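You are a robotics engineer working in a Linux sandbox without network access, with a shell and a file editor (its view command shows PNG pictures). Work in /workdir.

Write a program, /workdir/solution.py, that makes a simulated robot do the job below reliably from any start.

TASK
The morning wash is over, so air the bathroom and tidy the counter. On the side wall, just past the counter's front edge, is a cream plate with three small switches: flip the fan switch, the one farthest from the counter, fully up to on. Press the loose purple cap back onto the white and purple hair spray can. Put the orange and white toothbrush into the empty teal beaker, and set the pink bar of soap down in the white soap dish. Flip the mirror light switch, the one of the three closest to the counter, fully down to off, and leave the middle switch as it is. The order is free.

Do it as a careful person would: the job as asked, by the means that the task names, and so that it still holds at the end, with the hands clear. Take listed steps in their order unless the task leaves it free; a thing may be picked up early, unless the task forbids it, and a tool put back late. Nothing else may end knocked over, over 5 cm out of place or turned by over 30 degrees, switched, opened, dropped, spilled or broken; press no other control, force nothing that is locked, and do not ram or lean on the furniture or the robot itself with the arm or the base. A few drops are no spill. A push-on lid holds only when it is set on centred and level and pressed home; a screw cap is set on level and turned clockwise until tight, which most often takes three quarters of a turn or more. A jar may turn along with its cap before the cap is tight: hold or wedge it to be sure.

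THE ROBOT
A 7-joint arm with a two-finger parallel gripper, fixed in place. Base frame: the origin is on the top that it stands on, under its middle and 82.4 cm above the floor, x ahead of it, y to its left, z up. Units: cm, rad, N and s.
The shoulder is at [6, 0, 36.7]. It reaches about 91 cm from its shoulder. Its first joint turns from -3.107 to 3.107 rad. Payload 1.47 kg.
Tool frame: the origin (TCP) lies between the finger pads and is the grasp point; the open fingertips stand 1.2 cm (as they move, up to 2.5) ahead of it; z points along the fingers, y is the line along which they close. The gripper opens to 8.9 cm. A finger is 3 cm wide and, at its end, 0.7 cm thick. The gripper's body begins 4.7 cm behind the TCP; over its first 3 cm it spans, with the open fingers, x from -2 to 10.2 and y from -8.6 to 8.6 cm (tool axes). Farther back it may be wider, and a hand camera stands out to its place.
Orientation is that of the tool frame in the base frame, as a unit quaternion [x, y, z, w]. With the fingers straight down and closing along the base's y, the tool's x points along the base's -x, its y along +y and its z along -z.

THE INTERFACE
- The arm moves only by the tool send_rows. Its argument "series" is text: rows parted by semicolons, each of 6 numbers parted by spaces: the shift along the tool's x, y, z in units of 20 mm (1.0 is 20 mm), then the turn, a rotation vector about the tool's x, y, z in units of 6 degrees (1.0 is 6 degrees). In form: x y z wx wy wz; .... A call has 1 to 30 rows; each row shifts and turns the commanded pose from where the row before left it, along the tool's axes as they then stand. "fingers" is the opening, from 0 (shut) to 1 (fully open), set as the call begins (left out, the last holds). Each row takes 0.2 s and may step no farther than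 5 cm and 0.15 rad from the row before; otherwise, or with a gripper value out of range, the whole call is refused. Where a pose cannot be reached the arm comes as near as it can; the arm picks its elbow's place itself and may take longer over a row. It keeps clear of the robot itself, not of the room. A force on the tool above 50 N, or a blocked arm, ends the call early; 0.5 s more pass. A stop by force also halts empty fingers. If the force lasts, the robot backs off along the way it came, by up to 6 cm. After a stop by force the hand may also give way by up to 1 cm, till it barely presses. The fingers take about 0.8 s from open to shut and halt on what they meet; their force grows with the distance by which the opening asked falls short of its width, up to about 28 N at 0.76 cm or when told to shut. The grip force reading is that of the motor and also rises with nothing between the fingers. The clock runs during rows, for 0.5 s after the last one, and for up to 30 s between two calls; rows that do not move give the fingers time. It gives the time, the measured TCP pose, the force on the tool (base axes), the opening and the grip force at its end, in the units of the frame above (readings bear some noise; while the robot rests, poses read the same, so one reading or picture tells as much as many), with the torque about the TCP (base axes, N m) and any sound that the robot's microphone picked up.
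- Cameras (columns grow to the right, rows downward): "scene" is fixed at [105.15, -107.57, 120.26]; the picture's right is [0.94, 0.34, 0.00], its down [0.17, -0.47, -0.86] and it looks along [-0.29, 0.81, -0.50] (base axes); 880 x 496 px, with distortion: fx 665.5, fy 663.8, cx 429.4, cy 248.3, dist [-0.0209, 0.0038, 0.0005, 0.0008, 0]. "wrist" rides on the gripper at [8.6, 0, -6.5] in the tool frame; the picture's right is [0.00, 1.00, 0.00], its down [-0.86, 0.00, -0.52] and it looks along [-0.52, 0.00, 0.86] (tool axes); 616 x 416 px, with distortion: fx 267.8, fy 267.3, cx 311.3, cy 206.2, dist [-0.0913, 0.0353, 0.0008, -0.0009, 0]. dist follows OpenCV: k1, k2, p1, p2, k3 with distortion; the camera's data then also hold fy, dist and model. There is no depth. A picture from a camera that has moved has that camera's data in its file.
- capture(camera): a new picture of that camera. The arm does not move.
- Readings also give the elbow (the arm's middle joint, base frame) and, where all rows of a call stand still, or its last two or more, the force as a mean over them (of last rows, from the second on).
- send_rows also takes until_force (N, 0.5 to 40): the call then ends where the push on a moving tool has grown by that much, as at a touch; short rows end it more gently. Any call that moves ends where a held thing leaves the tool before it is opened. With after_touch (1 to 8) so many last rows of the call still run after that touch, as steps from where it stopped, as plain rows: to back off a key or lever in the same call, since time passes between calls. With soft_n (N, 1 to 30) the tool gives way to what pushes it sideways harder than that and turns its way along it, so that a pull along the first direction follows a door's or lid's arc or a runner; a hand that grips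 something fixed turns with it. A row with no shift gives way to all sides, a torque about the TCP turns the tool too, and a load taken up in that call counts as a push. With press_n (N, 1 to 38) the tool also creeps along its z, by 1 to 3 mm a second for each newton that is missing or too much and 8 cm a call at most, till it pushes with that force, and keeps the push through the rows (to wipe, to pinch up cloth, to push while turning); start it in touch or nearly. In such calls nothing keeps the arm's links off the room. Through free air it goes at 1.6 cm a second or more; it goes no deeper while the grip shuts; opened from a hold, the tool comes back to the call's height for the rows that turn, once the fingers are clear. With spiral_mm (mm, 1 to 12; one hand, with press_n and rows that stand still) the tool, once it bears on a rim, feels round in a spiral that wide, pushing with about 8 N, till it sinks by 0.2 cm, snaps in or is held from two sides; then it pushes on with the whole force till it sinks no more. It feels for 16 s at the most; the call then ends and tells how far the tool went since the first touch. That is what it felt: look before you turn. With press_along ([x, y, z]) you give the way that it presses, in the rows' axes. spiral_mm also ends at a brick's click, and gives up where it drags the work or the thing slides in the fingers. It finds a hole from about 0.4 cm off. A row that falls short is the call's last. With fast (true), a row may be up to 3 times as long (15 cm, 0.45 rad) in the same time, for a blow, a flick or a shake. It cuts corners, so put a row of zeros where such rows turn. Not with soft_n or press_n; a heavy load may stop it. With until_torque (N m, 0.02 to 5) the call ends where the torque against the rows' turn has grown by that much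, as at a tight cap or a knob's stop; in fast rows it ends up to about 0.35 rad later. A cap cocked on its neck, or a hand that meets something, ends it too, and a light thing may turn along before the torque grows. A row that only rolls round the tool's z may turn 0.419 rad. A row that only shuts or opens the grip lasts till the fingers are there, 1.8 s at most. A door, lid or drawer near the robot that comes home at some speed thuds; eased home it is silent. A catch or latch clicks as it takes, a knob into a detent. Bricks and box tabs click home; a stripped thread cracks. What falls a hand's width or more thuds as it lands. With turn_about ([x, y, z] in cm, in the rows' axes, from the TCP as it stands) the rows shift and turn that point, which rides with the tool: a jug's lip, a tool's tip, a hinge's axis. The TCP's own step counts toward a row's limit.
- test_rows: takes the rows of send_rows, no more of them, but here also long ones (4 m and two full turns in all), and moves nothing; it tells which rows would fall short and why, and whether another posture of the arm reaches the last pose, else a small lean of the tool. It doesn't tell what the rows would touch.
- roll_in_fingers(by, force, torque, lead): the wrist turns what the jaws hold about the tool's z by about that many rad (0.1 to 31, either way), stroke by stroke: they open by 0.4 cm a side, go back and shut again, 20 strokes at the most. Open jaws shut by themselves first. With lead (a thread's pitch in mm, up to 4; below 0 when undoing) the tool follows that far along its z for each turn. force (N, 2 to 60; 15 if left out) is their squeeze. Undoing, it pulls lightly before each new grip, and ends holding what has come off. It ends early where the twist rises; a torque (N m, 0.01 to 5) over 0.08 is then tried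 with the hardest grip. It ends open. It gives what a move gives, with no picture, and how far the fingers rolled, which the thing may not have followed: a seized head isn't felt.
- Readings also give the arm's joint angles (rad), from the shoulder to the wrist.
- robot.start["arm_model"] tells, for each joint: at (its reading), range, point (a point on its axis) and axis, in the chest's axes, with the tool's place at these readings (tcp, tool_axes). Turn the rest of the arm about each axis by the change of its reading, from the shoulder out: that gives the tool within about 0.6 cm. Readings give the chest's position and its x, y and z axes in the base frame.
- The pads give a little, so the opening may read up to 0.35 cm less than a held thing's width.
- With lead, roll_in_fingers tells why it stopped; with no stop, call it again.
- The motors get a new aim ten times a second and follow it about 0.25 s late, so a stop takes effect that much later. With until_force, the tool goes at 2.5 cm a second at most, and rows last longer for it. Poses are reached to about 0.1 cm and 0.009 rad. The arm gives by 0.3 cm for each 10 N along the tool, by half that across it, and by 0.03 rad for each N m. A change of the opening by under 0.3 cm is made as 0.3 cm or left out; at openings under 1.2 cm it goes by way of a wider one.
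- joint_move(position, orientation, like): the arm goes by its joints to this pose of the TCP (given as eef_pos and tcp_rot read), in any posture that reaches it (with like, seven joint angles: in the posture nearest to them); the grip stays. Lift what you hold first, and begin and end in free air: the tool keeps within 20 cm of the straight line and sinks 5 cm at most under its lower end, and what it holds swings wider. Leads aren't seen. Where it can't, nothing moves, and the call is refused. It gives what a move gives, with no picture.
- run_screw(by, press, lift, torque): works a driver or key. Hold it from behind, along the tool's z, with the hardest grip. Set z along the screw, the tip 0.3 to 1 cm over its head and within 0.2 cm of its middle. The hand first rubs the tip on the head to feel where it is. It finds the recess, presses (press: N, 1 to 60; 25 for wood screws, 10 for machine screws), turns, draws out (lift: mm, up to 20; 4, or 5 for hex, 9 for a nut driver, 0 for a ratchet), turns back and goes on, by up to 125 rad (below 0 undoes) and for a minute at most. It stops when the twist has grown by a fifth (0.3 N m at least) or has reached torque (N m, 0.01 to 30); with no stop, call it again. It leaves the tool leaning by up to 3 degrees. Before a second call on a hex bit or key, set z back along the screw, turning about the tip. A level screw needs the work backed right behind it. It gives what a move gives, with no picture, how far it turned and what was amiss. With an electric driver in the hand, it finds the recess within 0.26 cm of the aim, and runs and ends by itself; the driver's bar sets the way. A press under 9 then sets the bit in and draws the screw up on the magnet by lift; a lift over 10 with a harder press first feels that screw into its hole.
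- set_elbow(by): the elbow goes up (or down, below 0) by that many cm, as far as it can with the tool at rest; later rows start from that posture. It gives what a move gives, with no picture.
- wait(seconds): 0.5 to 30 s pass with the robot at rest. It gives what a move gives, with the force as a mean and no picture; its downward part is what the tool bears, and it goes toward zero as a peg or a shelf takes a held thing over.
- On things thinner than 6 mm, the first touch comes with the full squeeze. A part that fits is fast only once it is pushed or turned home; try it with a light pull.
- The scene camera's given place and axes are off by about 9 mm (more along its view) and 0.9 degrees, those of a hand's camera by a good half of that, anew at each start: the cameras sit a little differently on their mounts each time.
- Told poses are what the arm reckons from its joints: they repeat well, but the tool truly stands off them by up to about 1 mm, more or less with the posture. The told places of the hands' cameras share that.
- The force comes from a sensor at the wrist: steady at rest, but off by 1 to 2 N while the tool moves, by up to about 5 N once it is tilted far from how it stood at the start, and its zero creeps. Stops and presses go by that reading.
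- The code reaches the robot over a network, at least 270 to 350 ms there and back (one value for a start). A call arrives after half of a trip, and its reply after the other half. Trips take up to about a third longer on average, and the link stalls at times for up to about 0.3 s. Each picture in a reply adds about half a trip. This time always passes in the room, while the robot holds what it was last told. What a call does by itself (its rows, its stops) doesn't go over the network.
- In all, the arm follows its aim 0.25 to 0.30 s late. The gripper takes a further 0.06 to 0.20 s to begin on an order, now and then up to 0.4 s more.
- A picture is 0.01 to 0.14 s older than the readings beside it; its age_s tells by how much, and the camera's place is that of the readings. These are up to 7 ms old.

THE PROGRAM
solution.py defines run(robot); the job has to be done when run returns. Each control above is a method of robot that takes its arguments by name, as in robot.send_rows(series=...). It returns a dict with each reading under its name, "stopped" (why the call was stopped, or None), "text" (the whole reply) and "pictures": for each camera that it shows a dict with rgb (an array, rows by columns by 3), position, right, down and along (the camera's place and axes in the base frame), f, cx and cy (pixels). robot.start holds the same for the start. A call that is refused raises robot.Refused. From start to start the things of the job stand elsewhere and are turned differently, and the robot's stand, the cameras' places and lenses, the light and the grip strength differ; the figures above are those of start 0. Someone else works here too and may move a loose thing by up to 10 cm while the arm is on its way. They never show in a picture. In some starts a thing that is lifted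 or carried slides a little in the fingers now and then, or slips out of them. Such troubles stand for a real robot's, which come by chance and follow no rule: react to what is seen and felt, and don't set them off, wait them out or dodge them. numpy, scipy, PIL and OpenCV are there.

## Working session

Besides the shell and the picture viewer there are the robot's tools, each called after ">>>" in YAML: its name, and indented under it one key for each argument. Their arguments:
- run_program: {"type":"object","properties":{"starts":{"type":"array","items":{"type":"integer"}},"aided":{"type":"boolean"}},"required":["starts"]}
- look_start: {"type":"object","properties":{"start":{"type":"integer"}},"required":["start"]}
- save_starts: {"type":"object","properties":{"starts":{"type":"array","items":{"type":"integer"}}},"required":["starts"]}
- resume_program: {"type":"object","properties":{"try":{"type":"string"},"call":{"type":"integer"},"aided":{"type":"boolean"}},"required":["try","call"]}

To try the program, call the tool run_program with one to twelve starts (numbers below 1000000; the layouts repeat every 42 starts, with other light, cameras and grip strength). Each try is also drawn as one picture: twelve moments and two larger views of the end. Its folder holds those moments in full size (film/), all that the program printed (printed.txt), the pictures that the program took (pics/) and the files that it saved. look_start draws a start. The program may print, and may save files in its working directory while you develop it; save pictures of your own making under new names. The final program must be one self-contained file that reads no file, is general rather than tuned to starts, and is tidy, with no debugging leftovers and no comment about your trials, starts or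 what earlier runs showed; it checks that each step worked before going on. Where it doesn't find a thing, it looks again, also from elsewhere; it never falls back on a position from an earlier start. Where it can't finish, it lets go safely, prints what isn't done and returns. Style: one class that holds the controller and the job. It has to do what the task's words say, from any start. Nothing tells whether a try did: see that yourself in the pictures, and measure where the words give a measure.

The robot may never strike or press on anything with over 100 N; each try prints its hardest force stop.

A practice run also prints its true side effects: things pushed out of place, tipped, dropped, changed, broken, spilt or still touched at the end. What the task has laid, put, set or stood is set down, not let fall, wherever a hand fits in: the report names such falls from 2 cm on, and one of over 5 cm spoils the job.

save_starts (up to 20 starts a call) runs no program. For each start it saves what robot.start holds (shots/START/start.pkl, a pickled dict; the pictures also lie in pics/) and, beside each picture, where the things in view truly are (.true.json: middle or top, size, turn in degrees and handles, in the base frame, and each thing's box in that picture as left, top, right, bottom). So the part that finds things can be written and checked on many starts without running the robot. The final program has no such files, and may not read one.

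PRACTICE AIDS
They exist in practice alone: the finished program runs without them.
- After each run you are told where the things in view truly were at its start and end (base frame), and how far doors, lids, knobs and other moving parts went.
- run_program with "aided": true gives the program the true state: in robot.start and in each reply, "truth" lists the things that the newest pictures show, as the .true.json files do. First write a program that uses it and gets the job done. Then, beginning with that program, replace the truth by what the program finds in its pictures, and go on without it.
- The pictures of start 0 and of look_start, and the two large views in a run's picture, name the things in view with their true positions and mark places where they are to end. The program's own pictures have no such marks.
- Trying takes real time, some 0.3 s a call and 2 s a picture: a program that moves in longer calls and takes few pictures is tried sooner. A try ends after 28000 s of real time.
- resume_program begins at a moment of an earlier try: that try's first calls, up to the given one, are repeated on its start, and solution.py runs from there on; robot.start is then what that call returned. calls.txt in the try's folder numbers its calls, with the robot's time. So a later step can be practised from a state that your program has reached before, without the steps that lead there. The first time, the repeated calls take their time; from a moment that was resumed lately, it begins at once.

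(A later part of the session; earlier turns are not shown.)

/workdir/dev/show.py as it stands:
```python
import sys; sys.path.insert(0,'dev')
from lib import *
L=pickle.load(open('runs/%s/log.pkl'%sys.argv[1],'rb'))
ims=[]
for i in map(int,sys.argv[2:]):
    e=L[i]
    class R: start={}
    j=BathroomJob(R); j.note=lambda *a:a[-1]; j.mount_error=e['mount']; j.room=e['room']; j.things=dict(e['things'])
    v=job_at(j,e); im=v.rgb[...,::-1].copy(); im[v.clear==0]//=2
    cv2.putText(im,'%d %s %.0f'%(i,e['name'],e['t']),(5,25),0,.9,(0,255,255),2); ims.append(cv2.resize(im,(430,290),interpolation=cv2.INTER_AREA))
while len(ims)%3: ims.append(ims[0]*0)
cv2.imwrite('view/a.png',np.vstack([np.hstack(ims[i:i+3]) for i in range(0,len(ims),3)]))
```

>>> run_program:
  starts: [3067,3068,3069,3071,3073,3074,3082,3085,3086,3089,3091,3093]
  aided: true

```text
start 3067: the program ran to its end; ended at 933 s after 519 calls; force stops 0; side effects: none; picture: runs/052_start3067/film.png
truly, at the start (base frame, cm): fan switch middle [93.4, -36.6, 32.0], turned to -26.0 degrees (shut -26.0, open 26.0); hair spray can middle [86.5, -6.4, 7.7], turned -20.0 degrees; toothbrush middle [64.5, -4.3, 0.8], turned -88.0 degrees; tooth beaker middle [70.9, 4.4, 5.0], turned 1.0 degrees; bar of soap middle [45.7, -1.9, 1.5], turned 77.0 degrees; soap dish middle [30.0, -2.7, 1.2], turned 23.0 degrees; mirror light switch middle [93.4, -27.4, 33.2], turned to 26.0 degrees (shut -26.0, open 26.0)
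truly, at the end (base frame, cm): fan switch middle [93.4, -36.6, 33.2], turned to 25.6 degrees (shut -26.0, open 26.0); hair spray can middle [86.3, -6.4, 7.7], turned -19.0 degrees; toothbrush middle [72.7, 4.4, 9.0], turned 3.0 degrees; tooth beaker middle [70.9, 4.4, 5.0], turned 1.0 degrees; bar of soap middle [30.1, -2.7, 2.4], turned 23.0 degrees; soap dish middle [30.0, -2.7, 1.2], turned 23.0 degrees; mirror light switch middle [93.4, -27.4, 32.0], turned to -26.0 degrees (shut -26.0, open 26.0); lid middle [86.3, -6.4, 14.4], turned 144.0 degrees; hairbrush middle [48.5, 14.6, 2.0], turned 4.0 degrees; hair dryer plug middle [92.0, 20.0, 19.6], turned -90.0 degrees; hair dryer cord middle [73.0, 28.5, 1.8]; hair dryer middle [47.6, 31.6, 2.6], turned -54.0 degrees; top right drawer middle [70.9, 7.9, -15.2], slid to 0.0 (shut 0.0, open 42.0); dryer nozzle middle [38.5, 23.7, 2.8], turned -54.0 degrees; hair dryer switch middle [48.8, 34.6, 2.3], slid to -0.0 (shut 0.0, open 3.0); toothbrush charger plug middle [92.0, 40.0, 19.6], turned -90.0 degrees
truly, parts that move: fan switch turns from -26 (shut) to 26 (open) degrees: -26 at the start, -26 to 26 on the way, 25.6 at the end; mirror light switch turns from -26 (shut) to 26 (open) degrees: 26 at the start, -26 to 26 on the way, -26 at the end; hair dryer switch slides from 0 (shut) to 30 (open) mm: -0 at the start, -0 to -0 on the way, -0 at the end; ceiling light switch turns from -26 (shut) to 26 (open) degrees: 26 at the start, 26 to 26 on the way, 26 at the end; top right drawer slides from 0 (shut) to 420 (open) mm: 0 at the start, 0 to 0 on the way, 0 at the end; right cupboard door turns from 0 (shut) to 105 (open) degrees: 0 at the start, 0 to 0 on the way, 0 at the end; middle right drawer slides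 from 0 (shut) to 420 (open) mm: 0 at the start, 0 to 0 on the way, 0 at the end
186 SETBACK the soap is no longer where it was
446 again the cap slipped out of the fingers
446 SETBACK the cap slipped out of the fingers
The job is done.

start 3068: the program ran to its end; ended at 454 s after 237 calls; force stops 0; side effects: none; picture: runs/052_start3068/film.png
truly, at the start (base frame, cm): fan switch middle [93.4, -36.6, 32.0], turned to -26.0 degrees (shut -26.0, open 26.0); hair spray can middle [86.1, -4.0, 7.7], turned 35.0 degrees; toothbrush middle [72.1, -10.9, 0.8], turned 26.0 degrees; tooth beaker middle [56.5, -9.8, 5.0], turned -147.0 degrees; bar of soap middle [29.2, -0.1, 1.5], turned -131.0 degrees; soap dish middle [45.0, -3.6, 1.2], turned 87.0 degrees; mirror light switch middle [93.4, -27.4, 33.2], turned to 26.0 degrees (shut -26.0, open 26.0)
truly, at the end (base frame, cm): fan switch middle [93.4, -36.6, 33.2], turned to 25.3 degrees (shut -26.0, open 26.0); hair spray can middle [86.1, -4.1, 7.7], turned 35.0 degrees; toothbrush middle [56.1, -8.0, 9.0], turned 99.0 degrees; tooth beaker middle [56.5, -9.8, 5.0], turned -147.0 degrees; bar of soap middle [45.0, -3.5, 2.4], turned -92.0 degrees; soap dish middle [45.0, -3.6, 1.2], turned 88.0 degrees; mirror light switch middle [93.4, -27.4, 32.0], turned to -26.0 degrees (shut -26.0, open 26.0); hairbrush middle [48.5, 14.6, 2.0], turned 4.0 degrees; lid middle [86.1, -4.1, 14.4], turned -21.0 degrees; dryer nozzle middle [38.5, 23.7, 2.8], turned -54.0 degrees; hair dryer middle [47.6, 31.6, 2.6], turned -54.0 degrees
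truly, parts that move: fan switch turns from -26 (shut) to 26 (open) degrees: -26 at the start, -26 to 26 on the way, 25.3 at the end; mirror light switch turns from -26 (shut) to 26 (open) degrees: 26 at the start, -26 to 26 on the way, -26 at the end; hair dryer switch slides from 0 (shut) to 30 (open) mm: -0 at the start, -0 to -0 on the way, -0 at the end; ceiling light switch turns from -26 (shut) to 26 (open) degrees: 26 at the start, 26 to 26 on the way, 26 at the end; top right drawer slides from 0 (shut) to 420 (open) mm: 0 at the start, 0 to 0 on the way, 0 at the end; toothbrush button slides from 0 (shut) to 2 (open) mm: -0 at the start, -0 to -0 on the way, -0 at the end; shampoo bottle flip lid turns from 0 (shut) to 150 (open) degrees: -0 at the start, -0 to -0 on the way, -0 at the end; right cupboard door turns from 0 (shut) to 105 (open) degrees: 0 at the start, 0 to 0 on the way, 0 at the end
The job is done.

start 3069: the program ran to its end; ended at 435 s after 248 calls; force stops 0; side effects: none; picture: runs/052_start3069/film.png
truly, at the start (base frame, cm): fan switch middle [88.4, 36.6, 32.0], turned to -26.0 degrees (shut -26.0, open 26.0); hair spray can middle [59.0, 55.4, 7.7], turned -173.0 degrees; toothbrush middle [50.4, 39.9, 0.8], turned 137.0 degrees; tooth beaker middle [38.9, 50.2, 5.0], turned 45.0 degrees; bar of soap middle [19.6, 21.0, 1.5], turned -55.0 degrees; soap dish middle [29.0, 34.6, 1.2], turned 45.0 degrees; mirror light switch middle [81.9, 43.1, 33.2], turned to 26.0 degrees (shut -26.0, open 26.0)
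truly, at the end (base frame, cm): fan switch middle [88.4, 36.6, 33.2], turned to 26.0 degrees (shut -26.0, open 26.0); hair spray can middle [59.0, 55.0, 7.7], turned -173.0 degrees; toothbrush middle [37.3, 51.2, 9.0], turned 144.0 degrees; tooth beaker middle [38.9, 50.2, 5.0], turned 45.0 degrees; bar of soap middle [28.8, 34.7, 2.4], turned 46.0 degrees; soap dish middle [29.0, 34.6, 1.2], turned 45.0 degrees; mirror light switch middle [81.9, 43.1, 32.0], turned to -26.0 degrees (shut -26.0, open 26.0); hairbrush middle [20.4, 41.1, 2.0], turned 49.0 degrees; lid middle [59.0, 55.0, 14.4], turned 46.0 degrees; hair dryer middle [7.8, 52.5, 2.6], turned -9.0 degrees; hair dryer cord middle [28.0, 68.3, 1.8]; hair dryer plug middle [47.4, 75.6, 19.6], turned -45.0 degrees; dryer nozzle middle [6.9, 40.4, 2.8], turned -9.0 degrees; hair dryer switch middle [6.5, 55.5, 2.3], slid to -0.0 (shut 0.0, open 3.0); top right drawer middle [41.0, 52.2, -15.2], slid to 0.0 (shut 0.0, open 42.0); refill cap middle [-6.0, 48.4, 18.9], turned 39.0 degrees
truly, parts that move: fan switch turns from -26 (shut) to 26 (open) degrees: -26 at the start, -26 to 26 on the way, 26 at the end; mirror light switch turns from -26 (shut) to 26 (open) degrees: 26 at the start, -26 to 26 on the way, -26 at the end; ceiling light switch turns from -26 (shut) to 26 (open) degrees: 26 at the start, 26 to 26 on the way, 26 at the end; hair dryer switch slides from 0 (shut) to 30 (open) mm: -0 at the start, -0 to -0 on the way, -0 at the end; top right drawer slides from 0 (shut) to 420 (open) mm: 0 at the start, 0 to 0 on the way, 0 at the end; middle right drawer slides from 0 (shut) to 420 (open) mm: 0 at the start, 0 to 0 on the way, 0 at the end; toothbrush button slides from 0 (shut) to 2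 (open) mm: -0 at the start, -0 to -0 on the way, -0 at the end
The job is done.

start 3071: the program ran to its end; ended at 439 s after 245 calls; force stops 0; side effects: none; picture: runs/052_start3071/film.png
truly, at the start (base frame, cm): fan switch middle [88.4, 29.6, 32.0], turned to -26.0 degrees (shut -26.0, open 26.0); hair spray can middle [55.9, 40.2, 7.7], turned 28.0 degrees; toothbrush middle [46.4, 26.4, 0.8], turned -174.0 degrees; tooth beaker middle [40.1, 45.0, 5.0], turned -166.0 degrees; bar of soap middle [24.3, 4.1, 1.5], turned -39.0 degrees; soap dish middle [29.0, 27.6, 1.2], turned 45.0 degrees; mirror light switch middle [81.9, 36.1, 33.2], turned to 26.0 degrees (shut -26.0, open 26.0)
truly, at the end (base frame, cm): fan switch middle [88.4, 29.6, 33.2], turned to 26.0 degrees (shut -26.0, open 26.0); hair spray can middle [56.0, 40.1, 7.7], turned 28.0 degrees; toothbrush middle [38.6, 46.0, 9.0], turned 142.0 degrees; tooth beaker middle [40.1, 45.0, 5.0], turned -166.0 degrees; bar of soap middle [29.2, 27.5, 2.4], turned 45.0 degrees; soap dish middle [29.0, 27.5, 1.2], turned 45.0 degrees; mirror light switch middle [81.9, 36.1, 32.0], turned to -26.0 degrees (shut -26.0, open 26.0); lid middle [56.0, 40.1, 14.4], turned 4.0 degrees; hair dryer plug middle [47.4, 68.6, 19.6], turned -45.0 degrees; hair dryer cord middle [27.9, 61.2, 1.8]; hairbrush middle [20.4, 34.0, 2.0], turned 49.0 degrees; hair dryer middle [7.8, 45.4, 2.6], turned -9.0 degrees; toothbrush charger plug middle [33.2, 82.7, 19.6], turned -45.0 degrees; hair dryer switch middle [6.5, 48.4, 2.3], slid to -0.0 (shut 0.0, open 3.0); top right drawer middle [41.0, 45.2, -15.2], slid to 0.0 (shut 0.0, open 42.0); dryer nozzle middle [6.9, 33.4, 2.8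], turned -9.0 degrees
truly, parts that move: fan switch turns from -26 (shut) to 26 (open) degrees: -26 at the start, -26 to 26 on the way, 26 at the end; mirror light switch turns from -26 (shut) to 26 (open) degrees: 26 at the start, -26 to 26 on the way, -26 at the end; hair dryer switch slides from 0 (shut) to 30 (open) mm: -0 at the start, -0 to -0 on the way, -0 at the end; ceiling light switch turns from -26 (shut) to 26 (open) degrees: 26 at the start, 26 to 26 on the way, 26 at the end; right cupboard door turns from 0 (shut) to 105 (open) degrees: 0 at the start, 0 to 0 on the way, 0 at the end; top right drawer slides from 0 (shut) to 420 (open) mm: 0 at the start, 0 to 0 on the way, 0 at the end; toothbrush button slides from 0 (shut) to 2 (open) mm: -0 at the start, -0 to -0 on the way, -0 at the end; middle right drawer slides from 0 (shut) to 420 (open) mm: 0 at the start, 0 to 0 on the way, 0 at the end
The job is done.

start 3073: the program ran to its end; ended at 503 s after 280 calls; force stops 0; side effects: none; picture: runs/052_start3073/film.png
truly, at the start (base frame, cm): fan switch middle [92.0, 40.2, 32.0], turned to -26.0 degrees (shut -26.0, open 26.0); hair spray can middle [61.2, 53.0, 7.7], turned 5.0 degrees; toothbrush middle [51.6, 40.3, 0.8], turned 45.0 degrees; tooth beaker middle [47.1, 49.3, 5.0], turned 116.0 degrees; bar of soap middle [40.9, 22.2, 1.5], turned -118.0 degrees; soap dish middle [19.7, 20.6, 1.2], turned 158.0 degrees; mirror light switch middle [85.5, 46.7, 33.2], turned to 26.0 degrees (shut -26.0, open 26.0)
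truly, at the end (base frame, cm): fan switch middle [92.0, 40.2, 33.2], turned to 26.0 degrees (shut -26.0, open 26.0); hair spray can middle [61.3, 53.0, 7.7], turned 5.0 degrees; toothbrush middle [48.0, 51.0, 9.0], turned 69.0 degrees; tooth beaker middle [47.1, 49.3, 5.0], turned 116.0 degrees; bar of soap middle [19.8, 20.5, 2.4], turned 159.0 degrees; soap dish middle [19.7, 20.6, 1.2], turned 158.0 degrees; mirror light switch middle [85.5, 46.7, 32.0], turned to -26.0 degrees (shut -26.0, open 26.0); lid middle [61.3, 53.0, 14.4], turned 56.0 degrees; hairbrush middle [24.0, 44.6, 2.0], turned 49.0 degrees; hair dryer plug middle [50.9, 79.2, 19.6], turned -45.0 degrees; hair dryer middle [11.3, 56.0, 2.6], turned -9.0 degrees; hair dryer cord middle [31.5, 71.8, 1.8]; dryer nozzle middle [10.4, 44.0, 2.8], turned -9.0 degrees; top right drawer middle [44.6, 55.8, -15.2], slid to 0.0 (shut 0.0, open 42.0); hair dryer switch middle [10.1, 59.0, 2.3], slid to -0.0 (shut 0.0, open 3.0)
truly, parts that move: fan switch turns from -26 (shut) to 26 (open) degrees: -26 at the start, -26 to 26 on the way, 26 at the end; mirror light switch turns from -26 (shut) to 26 (open) degrees: 26 at the start, -26 to 26 on the way, -26 at the end; hair dryer switch slides from 0 (shut) to 30 (open) mm: -0 at the start, -0 to -0 on the way, -0 at the end; ceiling light switch turns from -26 (shut) to 26 (open) degrees: 26 at the start, 26 to 26 on the way, 26 at the end; top right drawer slides from 0 (shut) to 420 (open) mm: 0 at the start, 0 to 0 on the way, 0 at the end; right cupboard door turns from 0 (shut) to 105 (open) degrees: 0 at the start, 0 to 0 on the way, 0 at the end; middle right drawer slides from 0 (shut) to 420 (open) mm: 0 at the start, 0 to 0 on the way, 0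 at the end
The job is done.

start 3074: the program ran to its end; ended at 38 s after 25 calls; force stops 0; side effects: none; picture: runs/052_start3074/film.png
truly, at the start (base frame, cm): fan switch middle [83.4, -36.6, 32.0], turned to -26.0 degrees (shut -26.0, open 26.0); hair spray can middle [77.7, 0.5, 7.7], turned 30.0 degrees; toothbrush middle [51.6, -10.9, 0.8], turned 4.0 degrees; tooth beaker middle [54.2, 0.7, 5.0], turned -116.0 degrees; bar of soap middle [20.4, 5.7, 1.5], turned 13.0 degrees; soap dish middle [27.3, -10.4, 1.2], turned -124.0 degrees; mirror light switch middle [83.4, -27.4, 33.2], turned to 26.0 degrees (shut -26.0, open 26.0); refill cap middle [25.0, 38.5, 18.9], turned -6.0 degrees
truly, at the end (base frame, cm): fan switch middle [83.4, -36.6, 32.0], turned to -26.0 degrees (shut -26.0, open 26.0); hair spray can middle [77.7, 0.5, 7.7], turned 30.0 degrees; toothbrush middle [51.6, -10.9, 0.8], turned 4.0 degrees; tooth beaker middle [54.2, 0.7, 5.0], turned -116.0 degrees; bar of soap middle [20.4, 5.7, 1.5], turned 13.0 degrees; soap dish middle [27.3, -10.4, 1.2], turned -124.0 degrees; mirror light switch middle [83.4, -27.4, 33.2], turned to 26.0 degrees (shut -26.0, open 26.0)
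truly, parts that move: fan switch turns from -26 (shut) to 26 (open) degrees: -26 at the start, -26 to -26 on the way, -26 at the end; mirror light switch turns from -26 (shut) to 26 (open) degrees: 26 at the start, 26 to 26 on the way, 26 at the end; shampoo bottle flip lid turns from 0 (shut) to 150 (open) degrees: -0 at the start, -0 to -0 on the way, -0 at the end; hair dryer switch slides from 0 (shut) to 30 (open) mm: -0 at the start, -0 to -0 on the way, -0 at the end
17 SETBACK the counter's edge is not to be seen
37 SETBACK the counter's edge is not to be seen
Not done: the mirror light is not switched off: the counter's edge is not to be seen.
Not done: the fan is not switched on: the counter's edge is not to be seen.
Not done: the soap is not in its dish: the counter's edge is not to be seen.
Not done: the cap is not on the can: the counter's edge is not to be seen.
Not done: the toothbrush is not in the beaker: the counter's edge is not to be seen.

start 3082: the program ran to its end; ended at 525 s after 285 calls; force stops 0; side effects: none; picture: runs/052_start3082/film.png
truly, at the start (base frame, cm): fan switch middle [88.4, 29.6, 32.0], turned to -26.0 degrees (shut -26.0, open 26.0); hair spray can middle [59.3, 39.7, 7.7], turned -4.0 degrees; toothbrush middle [43.5, 22.1, 0.8], turned 69.0 degrees; tooth beaker middle [42.1, 44.2, 5.0], turned -67.0 degrees; bar of soap middle [25.7, 13.1, 1.5], turned 2.0 degrees; soap dish middle [29.0, 27.6, 1.2], turned 45.0 degrees; mirror light switch middle [81.9, 36.1, 33.2], turned to 26.0 degrees (shut -26.0, open 26.0)
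truly, at the end (base frame, cm): fan switch middle [88.4, 29.6, 33.2], turned to 26.0 degrees (shut -26.0, open 26.0); hair spray can middle [59.3, 39.5, 7.7], turned -4.0 degrees; toothbrush middle [42.9, 45.8, 9.0], turned 62.0 degrees; tooth beaker middle [42.1, 44.2, 5.0], turned -67.0 degrees; bar of soap middle [28.9, 27.5, 2.5], turned 46.0 degrees; soap dish middle [29.0, 27.6, 1.2], turned 45.0 degrees; mirror light switch middle [81.9, 36.1, 32.0], turned to -26.0 degrees (shut -26.0, open 26.0); lid middle [59.3, 39.5, 14.4], turned 6.0 degrees; hairbrush middle [20.4, 34.0, 2.0], turned 49.0 degrees; hair dryer plug middle [47.4, 68.6, 19.6], turned -45.0 degrees; hair dryer cord middle [27.9, 61.2, 1.8]; hair dryer middle [7.8, 45.4, 2.6], turned -9.0 degrees; top right drawer middle [41.0, 45.2, -15.2], slid to 0.0 (shut 0.0, open 42.0); dryer nozzle middle [6.9, 33.4, 2.8], turned -9.0 degrees; hair dryer switch middle [6.5, 48.4, 2.3], slid to -0.0 (shut 0.0, open 3.0); toothbrush charger plug middle [33.2, 82.7, 19.6], turned -45.0 degrees
truly, parts that move: fan switch turns from -26 (shut) to 26 (open) degrees: -26 at the start, -26 to 26 on the way, 26 at the end; mirror light switch turns from -26 (shut) to 26 (open) degrees: 26 at the start, -26 to 26 on the way, -26 at the end; hair dryer switch slides from 0 (shut) to 30 (open) mm: -0 at the start, -0 to -0 on the way, -0 at the end; ceiling light switch turns from -26 (shut) to 26 (open) degrees: 26 at the start, 26 to 26 on the way, 26 at the end; toothbrush button slides from 0 (shut) to 2 (open) mm: -0 at the start, -0 to -0 on the way, -0 at the end; top right drawer slides from 0 (shut) to 420 (open) mm: 0 at the start, 0 to 0 on the way, 0 at the end; right cupboard door turns from 0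 (shut) to 105 (open) degrees: 0 at the start, 0 to 0 on the way, 0 at the end; middle right drawer slides from 0 (shut) to 420 (open) mm: 0 at the start, 0 to 0 on the way, 0 at the end
176 SETBACK the soap is no longer where it was
The job is done.

start 3085: the program ran to its end; ended at 438 s after 234 calls; force stops 0; side effects: none; picture: runs/052_start3085/film.png
truly, at the start (base frame, cm): fan switch middle [93.4, -36.6, 32.0], turned to -26.0 degrees (shut -26.0, open 26.0); hair spray can middle [79.3, 0.3, 7.7], turned 37.0 degrees; toothbrush middle [78.3, -12.0, 0.8], turned -153.0 degrees; tooth beaker middle [89.0, 8.6, 5.0], turned -20.0 degrees; bar of soap middle [30.1, 7.7, 1.5], turned 25.0 degrees; soap dish middle [57.0, -0.1, 1.2], turned -136.0 degrees; mirror light switch middle [93.4, -27.4, 33.2], turned to 26.0 degrees (shut -26.0, open 26.0)
truly, at the end (base frame, cm): fan switch middle [93.4, -36.6, 33.2], turned to 26.0 degrees (shut -26.0, open 26.0); hair spray can middle [79.4, 0.4, 7.7], turned 38.0 degrees; toothbrush middle [91.2, 8.7, 9.5], turned 0.0 degrees; tooth beaker middle [89.0, 8.6, 5.0], turned -20.0 degrees; bar of soap middle [57.0, -0.1, 2.4], turned 43.0 degrees; soap dish middle [57.0, -0.1, 1.2], turned -136.0 degrees; mirror light switch middle [93.4, -27.4, 32.0], turned to -26.0 degrees (shut -26.0, open 26.0); lid middle [79.4, 0.4, 14.4], turned 111.0 degrees; hair dryer plug middle [92.0, 20.0, 19.6], turned -90.0 degrees; hair dryer cord middle [73.0, 28.5, 1.8]; toothbrush charger plug middle [92.0, 40.0, 19.6], turned -90.0 degrees; hairbrush middle [48.5, 14.6, 2.0], turned 4.0 degrees; toothbrush charger cord middle [85.2, 42.8, 7.4]; top right drawer middle [70.9, 7.9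, -15.2], slid to 0.0 (shut 0.0, open 42.0); hair dryer middle [47.6, 31.6, 2.6], turned -54.0 degrees; electric toothbrush middle [74.0, 49.0, 9.5], turned 0.0 degrees
truly, parts that move: fan switch turns from -26 (shut) to 26 (open) degrees: -26 at the start, -26 to 26 on the way, 26 at the end; mirror light switch turns from -26 (shut) to 26 (open) degrees: 26 at the start, -26 to 26 on the way, -26 at the end; hair dryer switch slides from 0 (shut) to 30 (open) mm: -0 at the start, -0 to -0 on the way, -0 at the end; ceiling light switch turns from -26 (shut) to 26 (open) degrees: 26 at the start, 26 to 26 on the way, 26 at the end; top right drawer slides from 0 (shut) to 420 (open) mm: 0 at the start, 0 to 0 on the way, 0 at the end; shampoo bottle flip lid turns from 0 (shut) to 150 (open) degrees: -0 at the start, -0 to -0 on the way, -0 at the end; middle right drawer slides from 0 (shut) to 420 (open) mm: 0 at the start, 0 to 0 on the way, 0 at the end
The job is done.

start 3086: the program ran to its end; ended at 492 s after 266 calls; force stops 0; side effects: none; picture: runs/052_start3086/film.png
truly, at the start (base frame, cm): fan switch middle [84.9, 33.1, 32.0], turned to -26.0 degrees (shut -26.0, open 26.0); hair spray can middle [47.9, 41.4, 7.7], turned 68.0 degrees; toothbrush middle [58.5, 40.8, 0.8], turned -145.0 degrees; tooth beaker middle [38.1, 49.1, 5.0], turned 128.0 degrees; bar of soap middle [18.1, 19.7, 1.5], turned 164.0 degrees; soap dish middle [35.3, 21.6, 1.2], turned 36.0 degrees; mirror light switch middle [78.4, 39.6, 33.2], turned to 26.0 degrees (shut -26.0, open 26.0)
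truly, at the end (base frame, cm): fan switch middle [84.9, 33.1, 33.2], turned to 26.0 degrees (shut -26.0, open 26.0); hair spray can middle [47.8, 41.0, 7.7], turned 67.0 degrees; toothbrush middle [38.6, 51.0, 9.0], turned 78.0 degrees; tooth beaker middle [38.1, 49.1, 5.0], turned 128.0 degrees; bar of soap middle [35.5, 21.5, 2.4], turned -143.0 degrees; soap dish middle [35.3, 21.6, 1.2], turned 36.0 degrees; mirror light switch middle [78.4, 39.6, 32.0], turned to -26.0 degrees (shut -26.0, open 26.0); lid middle [47.8, 41.0, 14.4], turned 84.0 degrees; hair dryer plug middle [43.8, 72.1, 19.6], turned -45.0 degrees; hairbrush middle [16.9, 37.5, 2.0], turned 49.0 degrees; hair dryer cord middle [24.4, 64.7, 1.8]; hair dryer middle [4.2, 49.0, 2.6], turned -9.0 degrees; top right drawer middle [37.5, 48.7, -15.2], slid to 0.0 (shut 0.0, open 42.0); dryer nozzle middle [3.4, 36.9, 2.8], turned -9.0 degrees; toothbrush charger plug middle [29.7, 86.2, 19.6], turned -45.0 degrees; toothbrush charger cord middle [22.9, 83.4, 7.4]
truly, parts that move: fan switch turns from -26 (shut) to 26 (open) degrees: -26 at the start, -26 to 26 on the way, 26 at the end; mirror light switch turns from -26 (shut) to 26 (open) degrees: 26 at the start, -26 to 26 on the way, -26 at the end; ceiling light switch turns from -26 (shut) to 26 (open) degrees: 26 at the start, 26 to 26 on the way, 26 at the end; top right drawer slides from 0 (shut) to 420 (open) mm: 0 at the start, 0 to 0 on the way, 0 at the end; hair dryer switch slides from 0 (shut) to 30 (open) mm: -0 at the start, -0 to -0 on the way, -0 at the end; right cupboard door turns from 0 (shut) to 105 (open) degrees: 0 at the start, 0 to 0 on the way, 0 at the end; middle right drawer slides from 0 (shut) to 420 (open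) mm: 0 at the start, 0 to 0 on the way, 0 at the end; toothbrush button slides from 0 (shut) to 2 (open) mm: -0 at the start, -0 to -0 on the way, -0 at the end
The job is done.

start 3089: the program ran to its end; ended at 494 s after 285 calls; force stops 0; side effects: none; picture: runs/052_start3089/film.png
truly, at the start (base frame, cm): fan switch middle [84.9, 33.1, 32.0], turned to -26.0 degrees (shut -26.0, open 26.0); hair spray can middle [51.0, 32.7, 7.7], turned 149.0 degrees; toothbrush middle [52.3, 44.5, 0.8], turned -139.0 degrees; tooth beaker middle [39.6, 45.1, 5.0], turned -108.0 degrees; bar of soap middle [33.1, 17.5, 1.5], turned 98.0 degrees; soap dish middle [27.2, 28.5, 1.2], turned 38.0 degrees; mirror light switch middle [78.4, 39.6, 33.2], turned to 26.0 degrees (shut -26.0, open 26.0)
truly, at the end (base frame, cm): fan switch middle [84.9, 33.1, 33.2], turned to 26.0 degrees (shut -26.0, open 26.0); hair spray can middle [51.0, 32.7, 7.7], turned 149.0 degrees; toothbrush middle [39.6, 46.9, 9.0], turned 98.0 degrees; tooth beaker middle [39.6, 45.1, 5.0], turned -108.0 degrees; bar of soap middle [27.3, 28.5, 2.4], turned 37.0 degrees; soap dish middle [27.3, 28.5, 1.2], turned 38.0 degrees; mirror light switch middle [78.4, 39.6, 32.0], turned to -26.0 degrees (shut -26.0, open 26.0); lid middle [51.0, 32.7, 14.4], turned 26.0 degrees; hairbrush middle [16.9, 37.5, 2.0], turned 49.0 degrees; hair dryer plug middle [43.8, 72.1, 19.6], turned -45.0 degrees; hair dryer cord middle [24.4, 64.7, 1.8]; hair dryer middle [4.2, 49.0, 2.6], turned -9.0 degrees; dryer nozzle middle [3.4, 36.9, 2.8], turned -9.0 degrees; top right drawer middle [37.5, 48.7, -15.2], slid to 0.0 (shut 0.0, open 42.0); hair dryer switch middle [3.0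, 51.9, 2.3], slid to -0.0 (shut 0.0, open 3.0)
truly, parts that move: fan switch turns from -26 (shut) to 26 (open) degrees: -26 at the start, -26 to 26 on the way, 26 at the end; mirror light switch turns from -26 (shut) to 26 (open) degrees: 26 at the start, -26 to 26 on the way, -26 at the end; ceiling light switch turns from -26 (shut) to 26 (open) degrees: 26 at the start, 26 to 26 on the way, 26 at the end; top right drawer slides from 0 (shut) to 420 (open) mm: 0 at the start, 0 to 0 on the way, 0 at the end; middle right drawer slides from 0 (shut) to 420 (open) mm: 0 at the start, 0 to 0 on the way, 0 at the end; right cupboard door turns from 0 (shut) to 105 (open) degrees: 0 at the start, 0 to 0 on the way, 0 at the end; hair dryer switch slides from 0 (shut) to 30 (open) mm: -0 at the start, -0 to -0 on the way, -0 at the end
170 SETBACK the soap is no longer where it was
The job is done.

start 3091: the program ran to its end; ended at 431 s after 234 calls; force stops 0; side effects: none; picture: runs/052_start3091/film.png
truly, at the start (base frame, cm): fan switch middle [93.4, -36.6, 32.0], turned to -26.0 degrees (shut -26.0, open 26.0); hair spray can middle [78.2, -6.3, 7.7], turned -39.0 degrees; toothbrush middle [54.0, -10.6, 0.8], turned 5.0 degrees; tooth beaker middle [69.2, -6.7, 5.0], turned -99.0 degrees; bar of soap middle [28.0, 5.0, 1.5], turned -21.0 degrees; soap dish middle [50.0, 4.0, 1.2], turned 0.0 degrees; mirror light switch middle [93.4, -27.4, 33.2], turned to 26.0 degrees (shut -26.0, open 26.0)
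truly, at the end (base frame, cm): fan switch middle [93.4, -36.6, 33.2], turned to 26.0 degrees (shut -26.0, open 26.0); hair spray can middle [78.2, -6.4, 7.7], turned -39.0 degrees; toothbrush middle [69.5, -4.9, 9.0], turned 81.0 degrees; tooth beaker middle [69.2, -6.7, 5.0], turned -99.0 degrees; bar of soap middle [50.1, 4.0, 2.4], turned 0.0 degrees; soap dish middle [50.0, 4.0, 1.2], turned 0.0 degrees; mirror light switch middle [93.4, -27.4, 32.0], turned to -26.0 degrees (shut -26.0, open 26.0); lid middle [78.2, -6.4, 14.4], turned -21.0 degrees; hairbrush middle [48.5, 14.6, 2.0], turned 4.0 degrees; hair dryer plug middle [92.0, 20.0, 19.6], turned -90.0 degrees; hair dryer middle [47.6, 31.6, 2.6], turned -54.0 degrees; ceiling light switch middle [93.4, -32.0, 33.2], turned to 26.0 degrees (shut -26.0, open 26.0); hair dryer cord middle [73.0, 28.5, 1.8]; top right drawer middle [70.9, 7.9, -15.2], slid to 0.0 (shut 0.0, open 42.0); dryer nozzle middle [38.5, 23.7, 2.8], turned -54.0 degrees
truly, parts that move: fan switch turns from -26 (shut) to 26 (open) degrees: -26 at the start, -26 to 26 on the way, 26 at the end; mirror light switch turns from -26 (shut) to 26 (open) degrees: 26 at the start, -26 to 26 on the way, -26 at the end; hair dryer switch slides from 0 (shut) to 30 (open) mm: -0 at the start, -0 to -0 on the way, -0 at the end; ceiling light switch turns from -26 (shut) to 26 (open) degrees: 26 at the start, 26 to 26 on the way, 26 at the end; top right drawer slides from 0 (shut) to 420 (open) mm: 0 at the start, 0 to 0 on the way, 0 at the end; middle right drawer slides from 0 (shut) to 420 (open) mm: 0 at the start, 0 to 0 on the way, 0 at the end
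The job is done.

start 3093: the program ran to its end; ended at 419 s after 238 calls; force stops 0; side effects: none; picture: runs/052_start3093/film.png
truly, at the start (base frame, cm): fan switch middle [83.4, -36.6, 32.0], turned to -26.0 degrees (shut -26.0, open 26.0); hair spray can middle [78.4, -4.0, 7.7], turned -112.0 degrees; toothbrush middle [63.3, -9.0, 0.8], turned 164.0 degrees; tooth beaker middle [59.3, 5.8, 5.0], turned 4.0 degrees; bar of soap middle [25.4, -5.4, 1.5], turned -19.0 degrees; soap dish middle [39.7, -6.9, 1.2], turned 30.0 degrees; mirror light switch middle [83.4, -27.4, 33.2], turned to 26.0 degrees (shut -26.0, open 26.0)
truly, at the end (base frame, cm): fan switch middle [83.4, -36.6, 33.2], turned to 26.0 degrees (shut -26.0, open 26.0); hair spray can middle [78.2, -4.1, 7.7], turned -112.0 degrees; toothbrush middle [58.4, 7.4, 9.0], turned 122.0 degrees; tooth beaker middle [59.3, 5.8, 5.0], turned 4.0 degrees; bar of soap middle [39.7, -6.4, 2.4], turned 29.0 degrees; soap dish middle [39.6, -6.7, 1.2], turned 31.0 degrees; mirror light switch middle [83.4, -27.4, 32.0], turned to -26.0 degrees (shut -26.0, open 26.0); hairbrush middle [38.5, 14.6, 2.0], turned 4.0 degrees; lid middle [78.2, -4.1, 14.4], turned -107.0 degrees; hair dryer middle [37.6, 31.6, 2.6], turned -54.0 degrees; hair dryer cord middle [63.0, 28.5, 1.8]; hair dryer plug middle [82.0, 20.0, 19.6], turned -90.0 degrees; dryer nozzle middle [28.5, 23.7, 2.8], turned -54.0 degrees; hair dryer switch middle [38.8, 34.6, 2.3], slid to -0.0 (shut 0.0, open 3.0); top right drawer middle [60.9, 7.9, -15.2], slid to 0.0 (shut 0.0, open 42.0); refill cap middle [25.0, 38.5, 18.9], turned -6.0 degrees
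truly, parts that move: fan switch turns from -26 (shut) to 26 (open) degrees: -26 at the start, -26 to 26 on the way, 26 at the end; mirror light switch turns from -26 (shut) to 26 (open) degrees: 26 at the start, -26 to 26 on the way, -26 at the end; hair dryer switch slides from 0 (shut) to 30 (open) mm: -0 at the start, -0 to -0 on the way, -0 at the end; ceiling light switch turns from -26 (shut) to 26 (open) degrees: 26 at the start, 26 to 26 on the way, 26 at the end; top right drawer slides from 0 (shut) to 420 (open) mm: 0 at the start, 0 to 0 on the way, 0 at the end; right cupboard door turns from 0 (shut) to 105 (open) degrees: 0 at the start, 0 to 0 on the way, 0 at the end; toothbrush button slides from 0 (shut) to 2 (open) mm: -0 at the start, -0 to -0 on the way, -0 at the end; middle right drawer slides from 0 (shut) to 420 (open) mm: 0 at the start, 0 to 0 on the way, 0 at the end
The job is done.
```

```bash
cd /workdir && wc -l src/*.py && python3 dev/show.py 052_start3074 0 1 2 3
```

```text
  271 src/a_base.py
  194 src/b_see.py
  264 src/c2_look.py
  204 src/c_arm.py
  197 src/d_plan.py
  344 src/e_job.py
 1474 total
```

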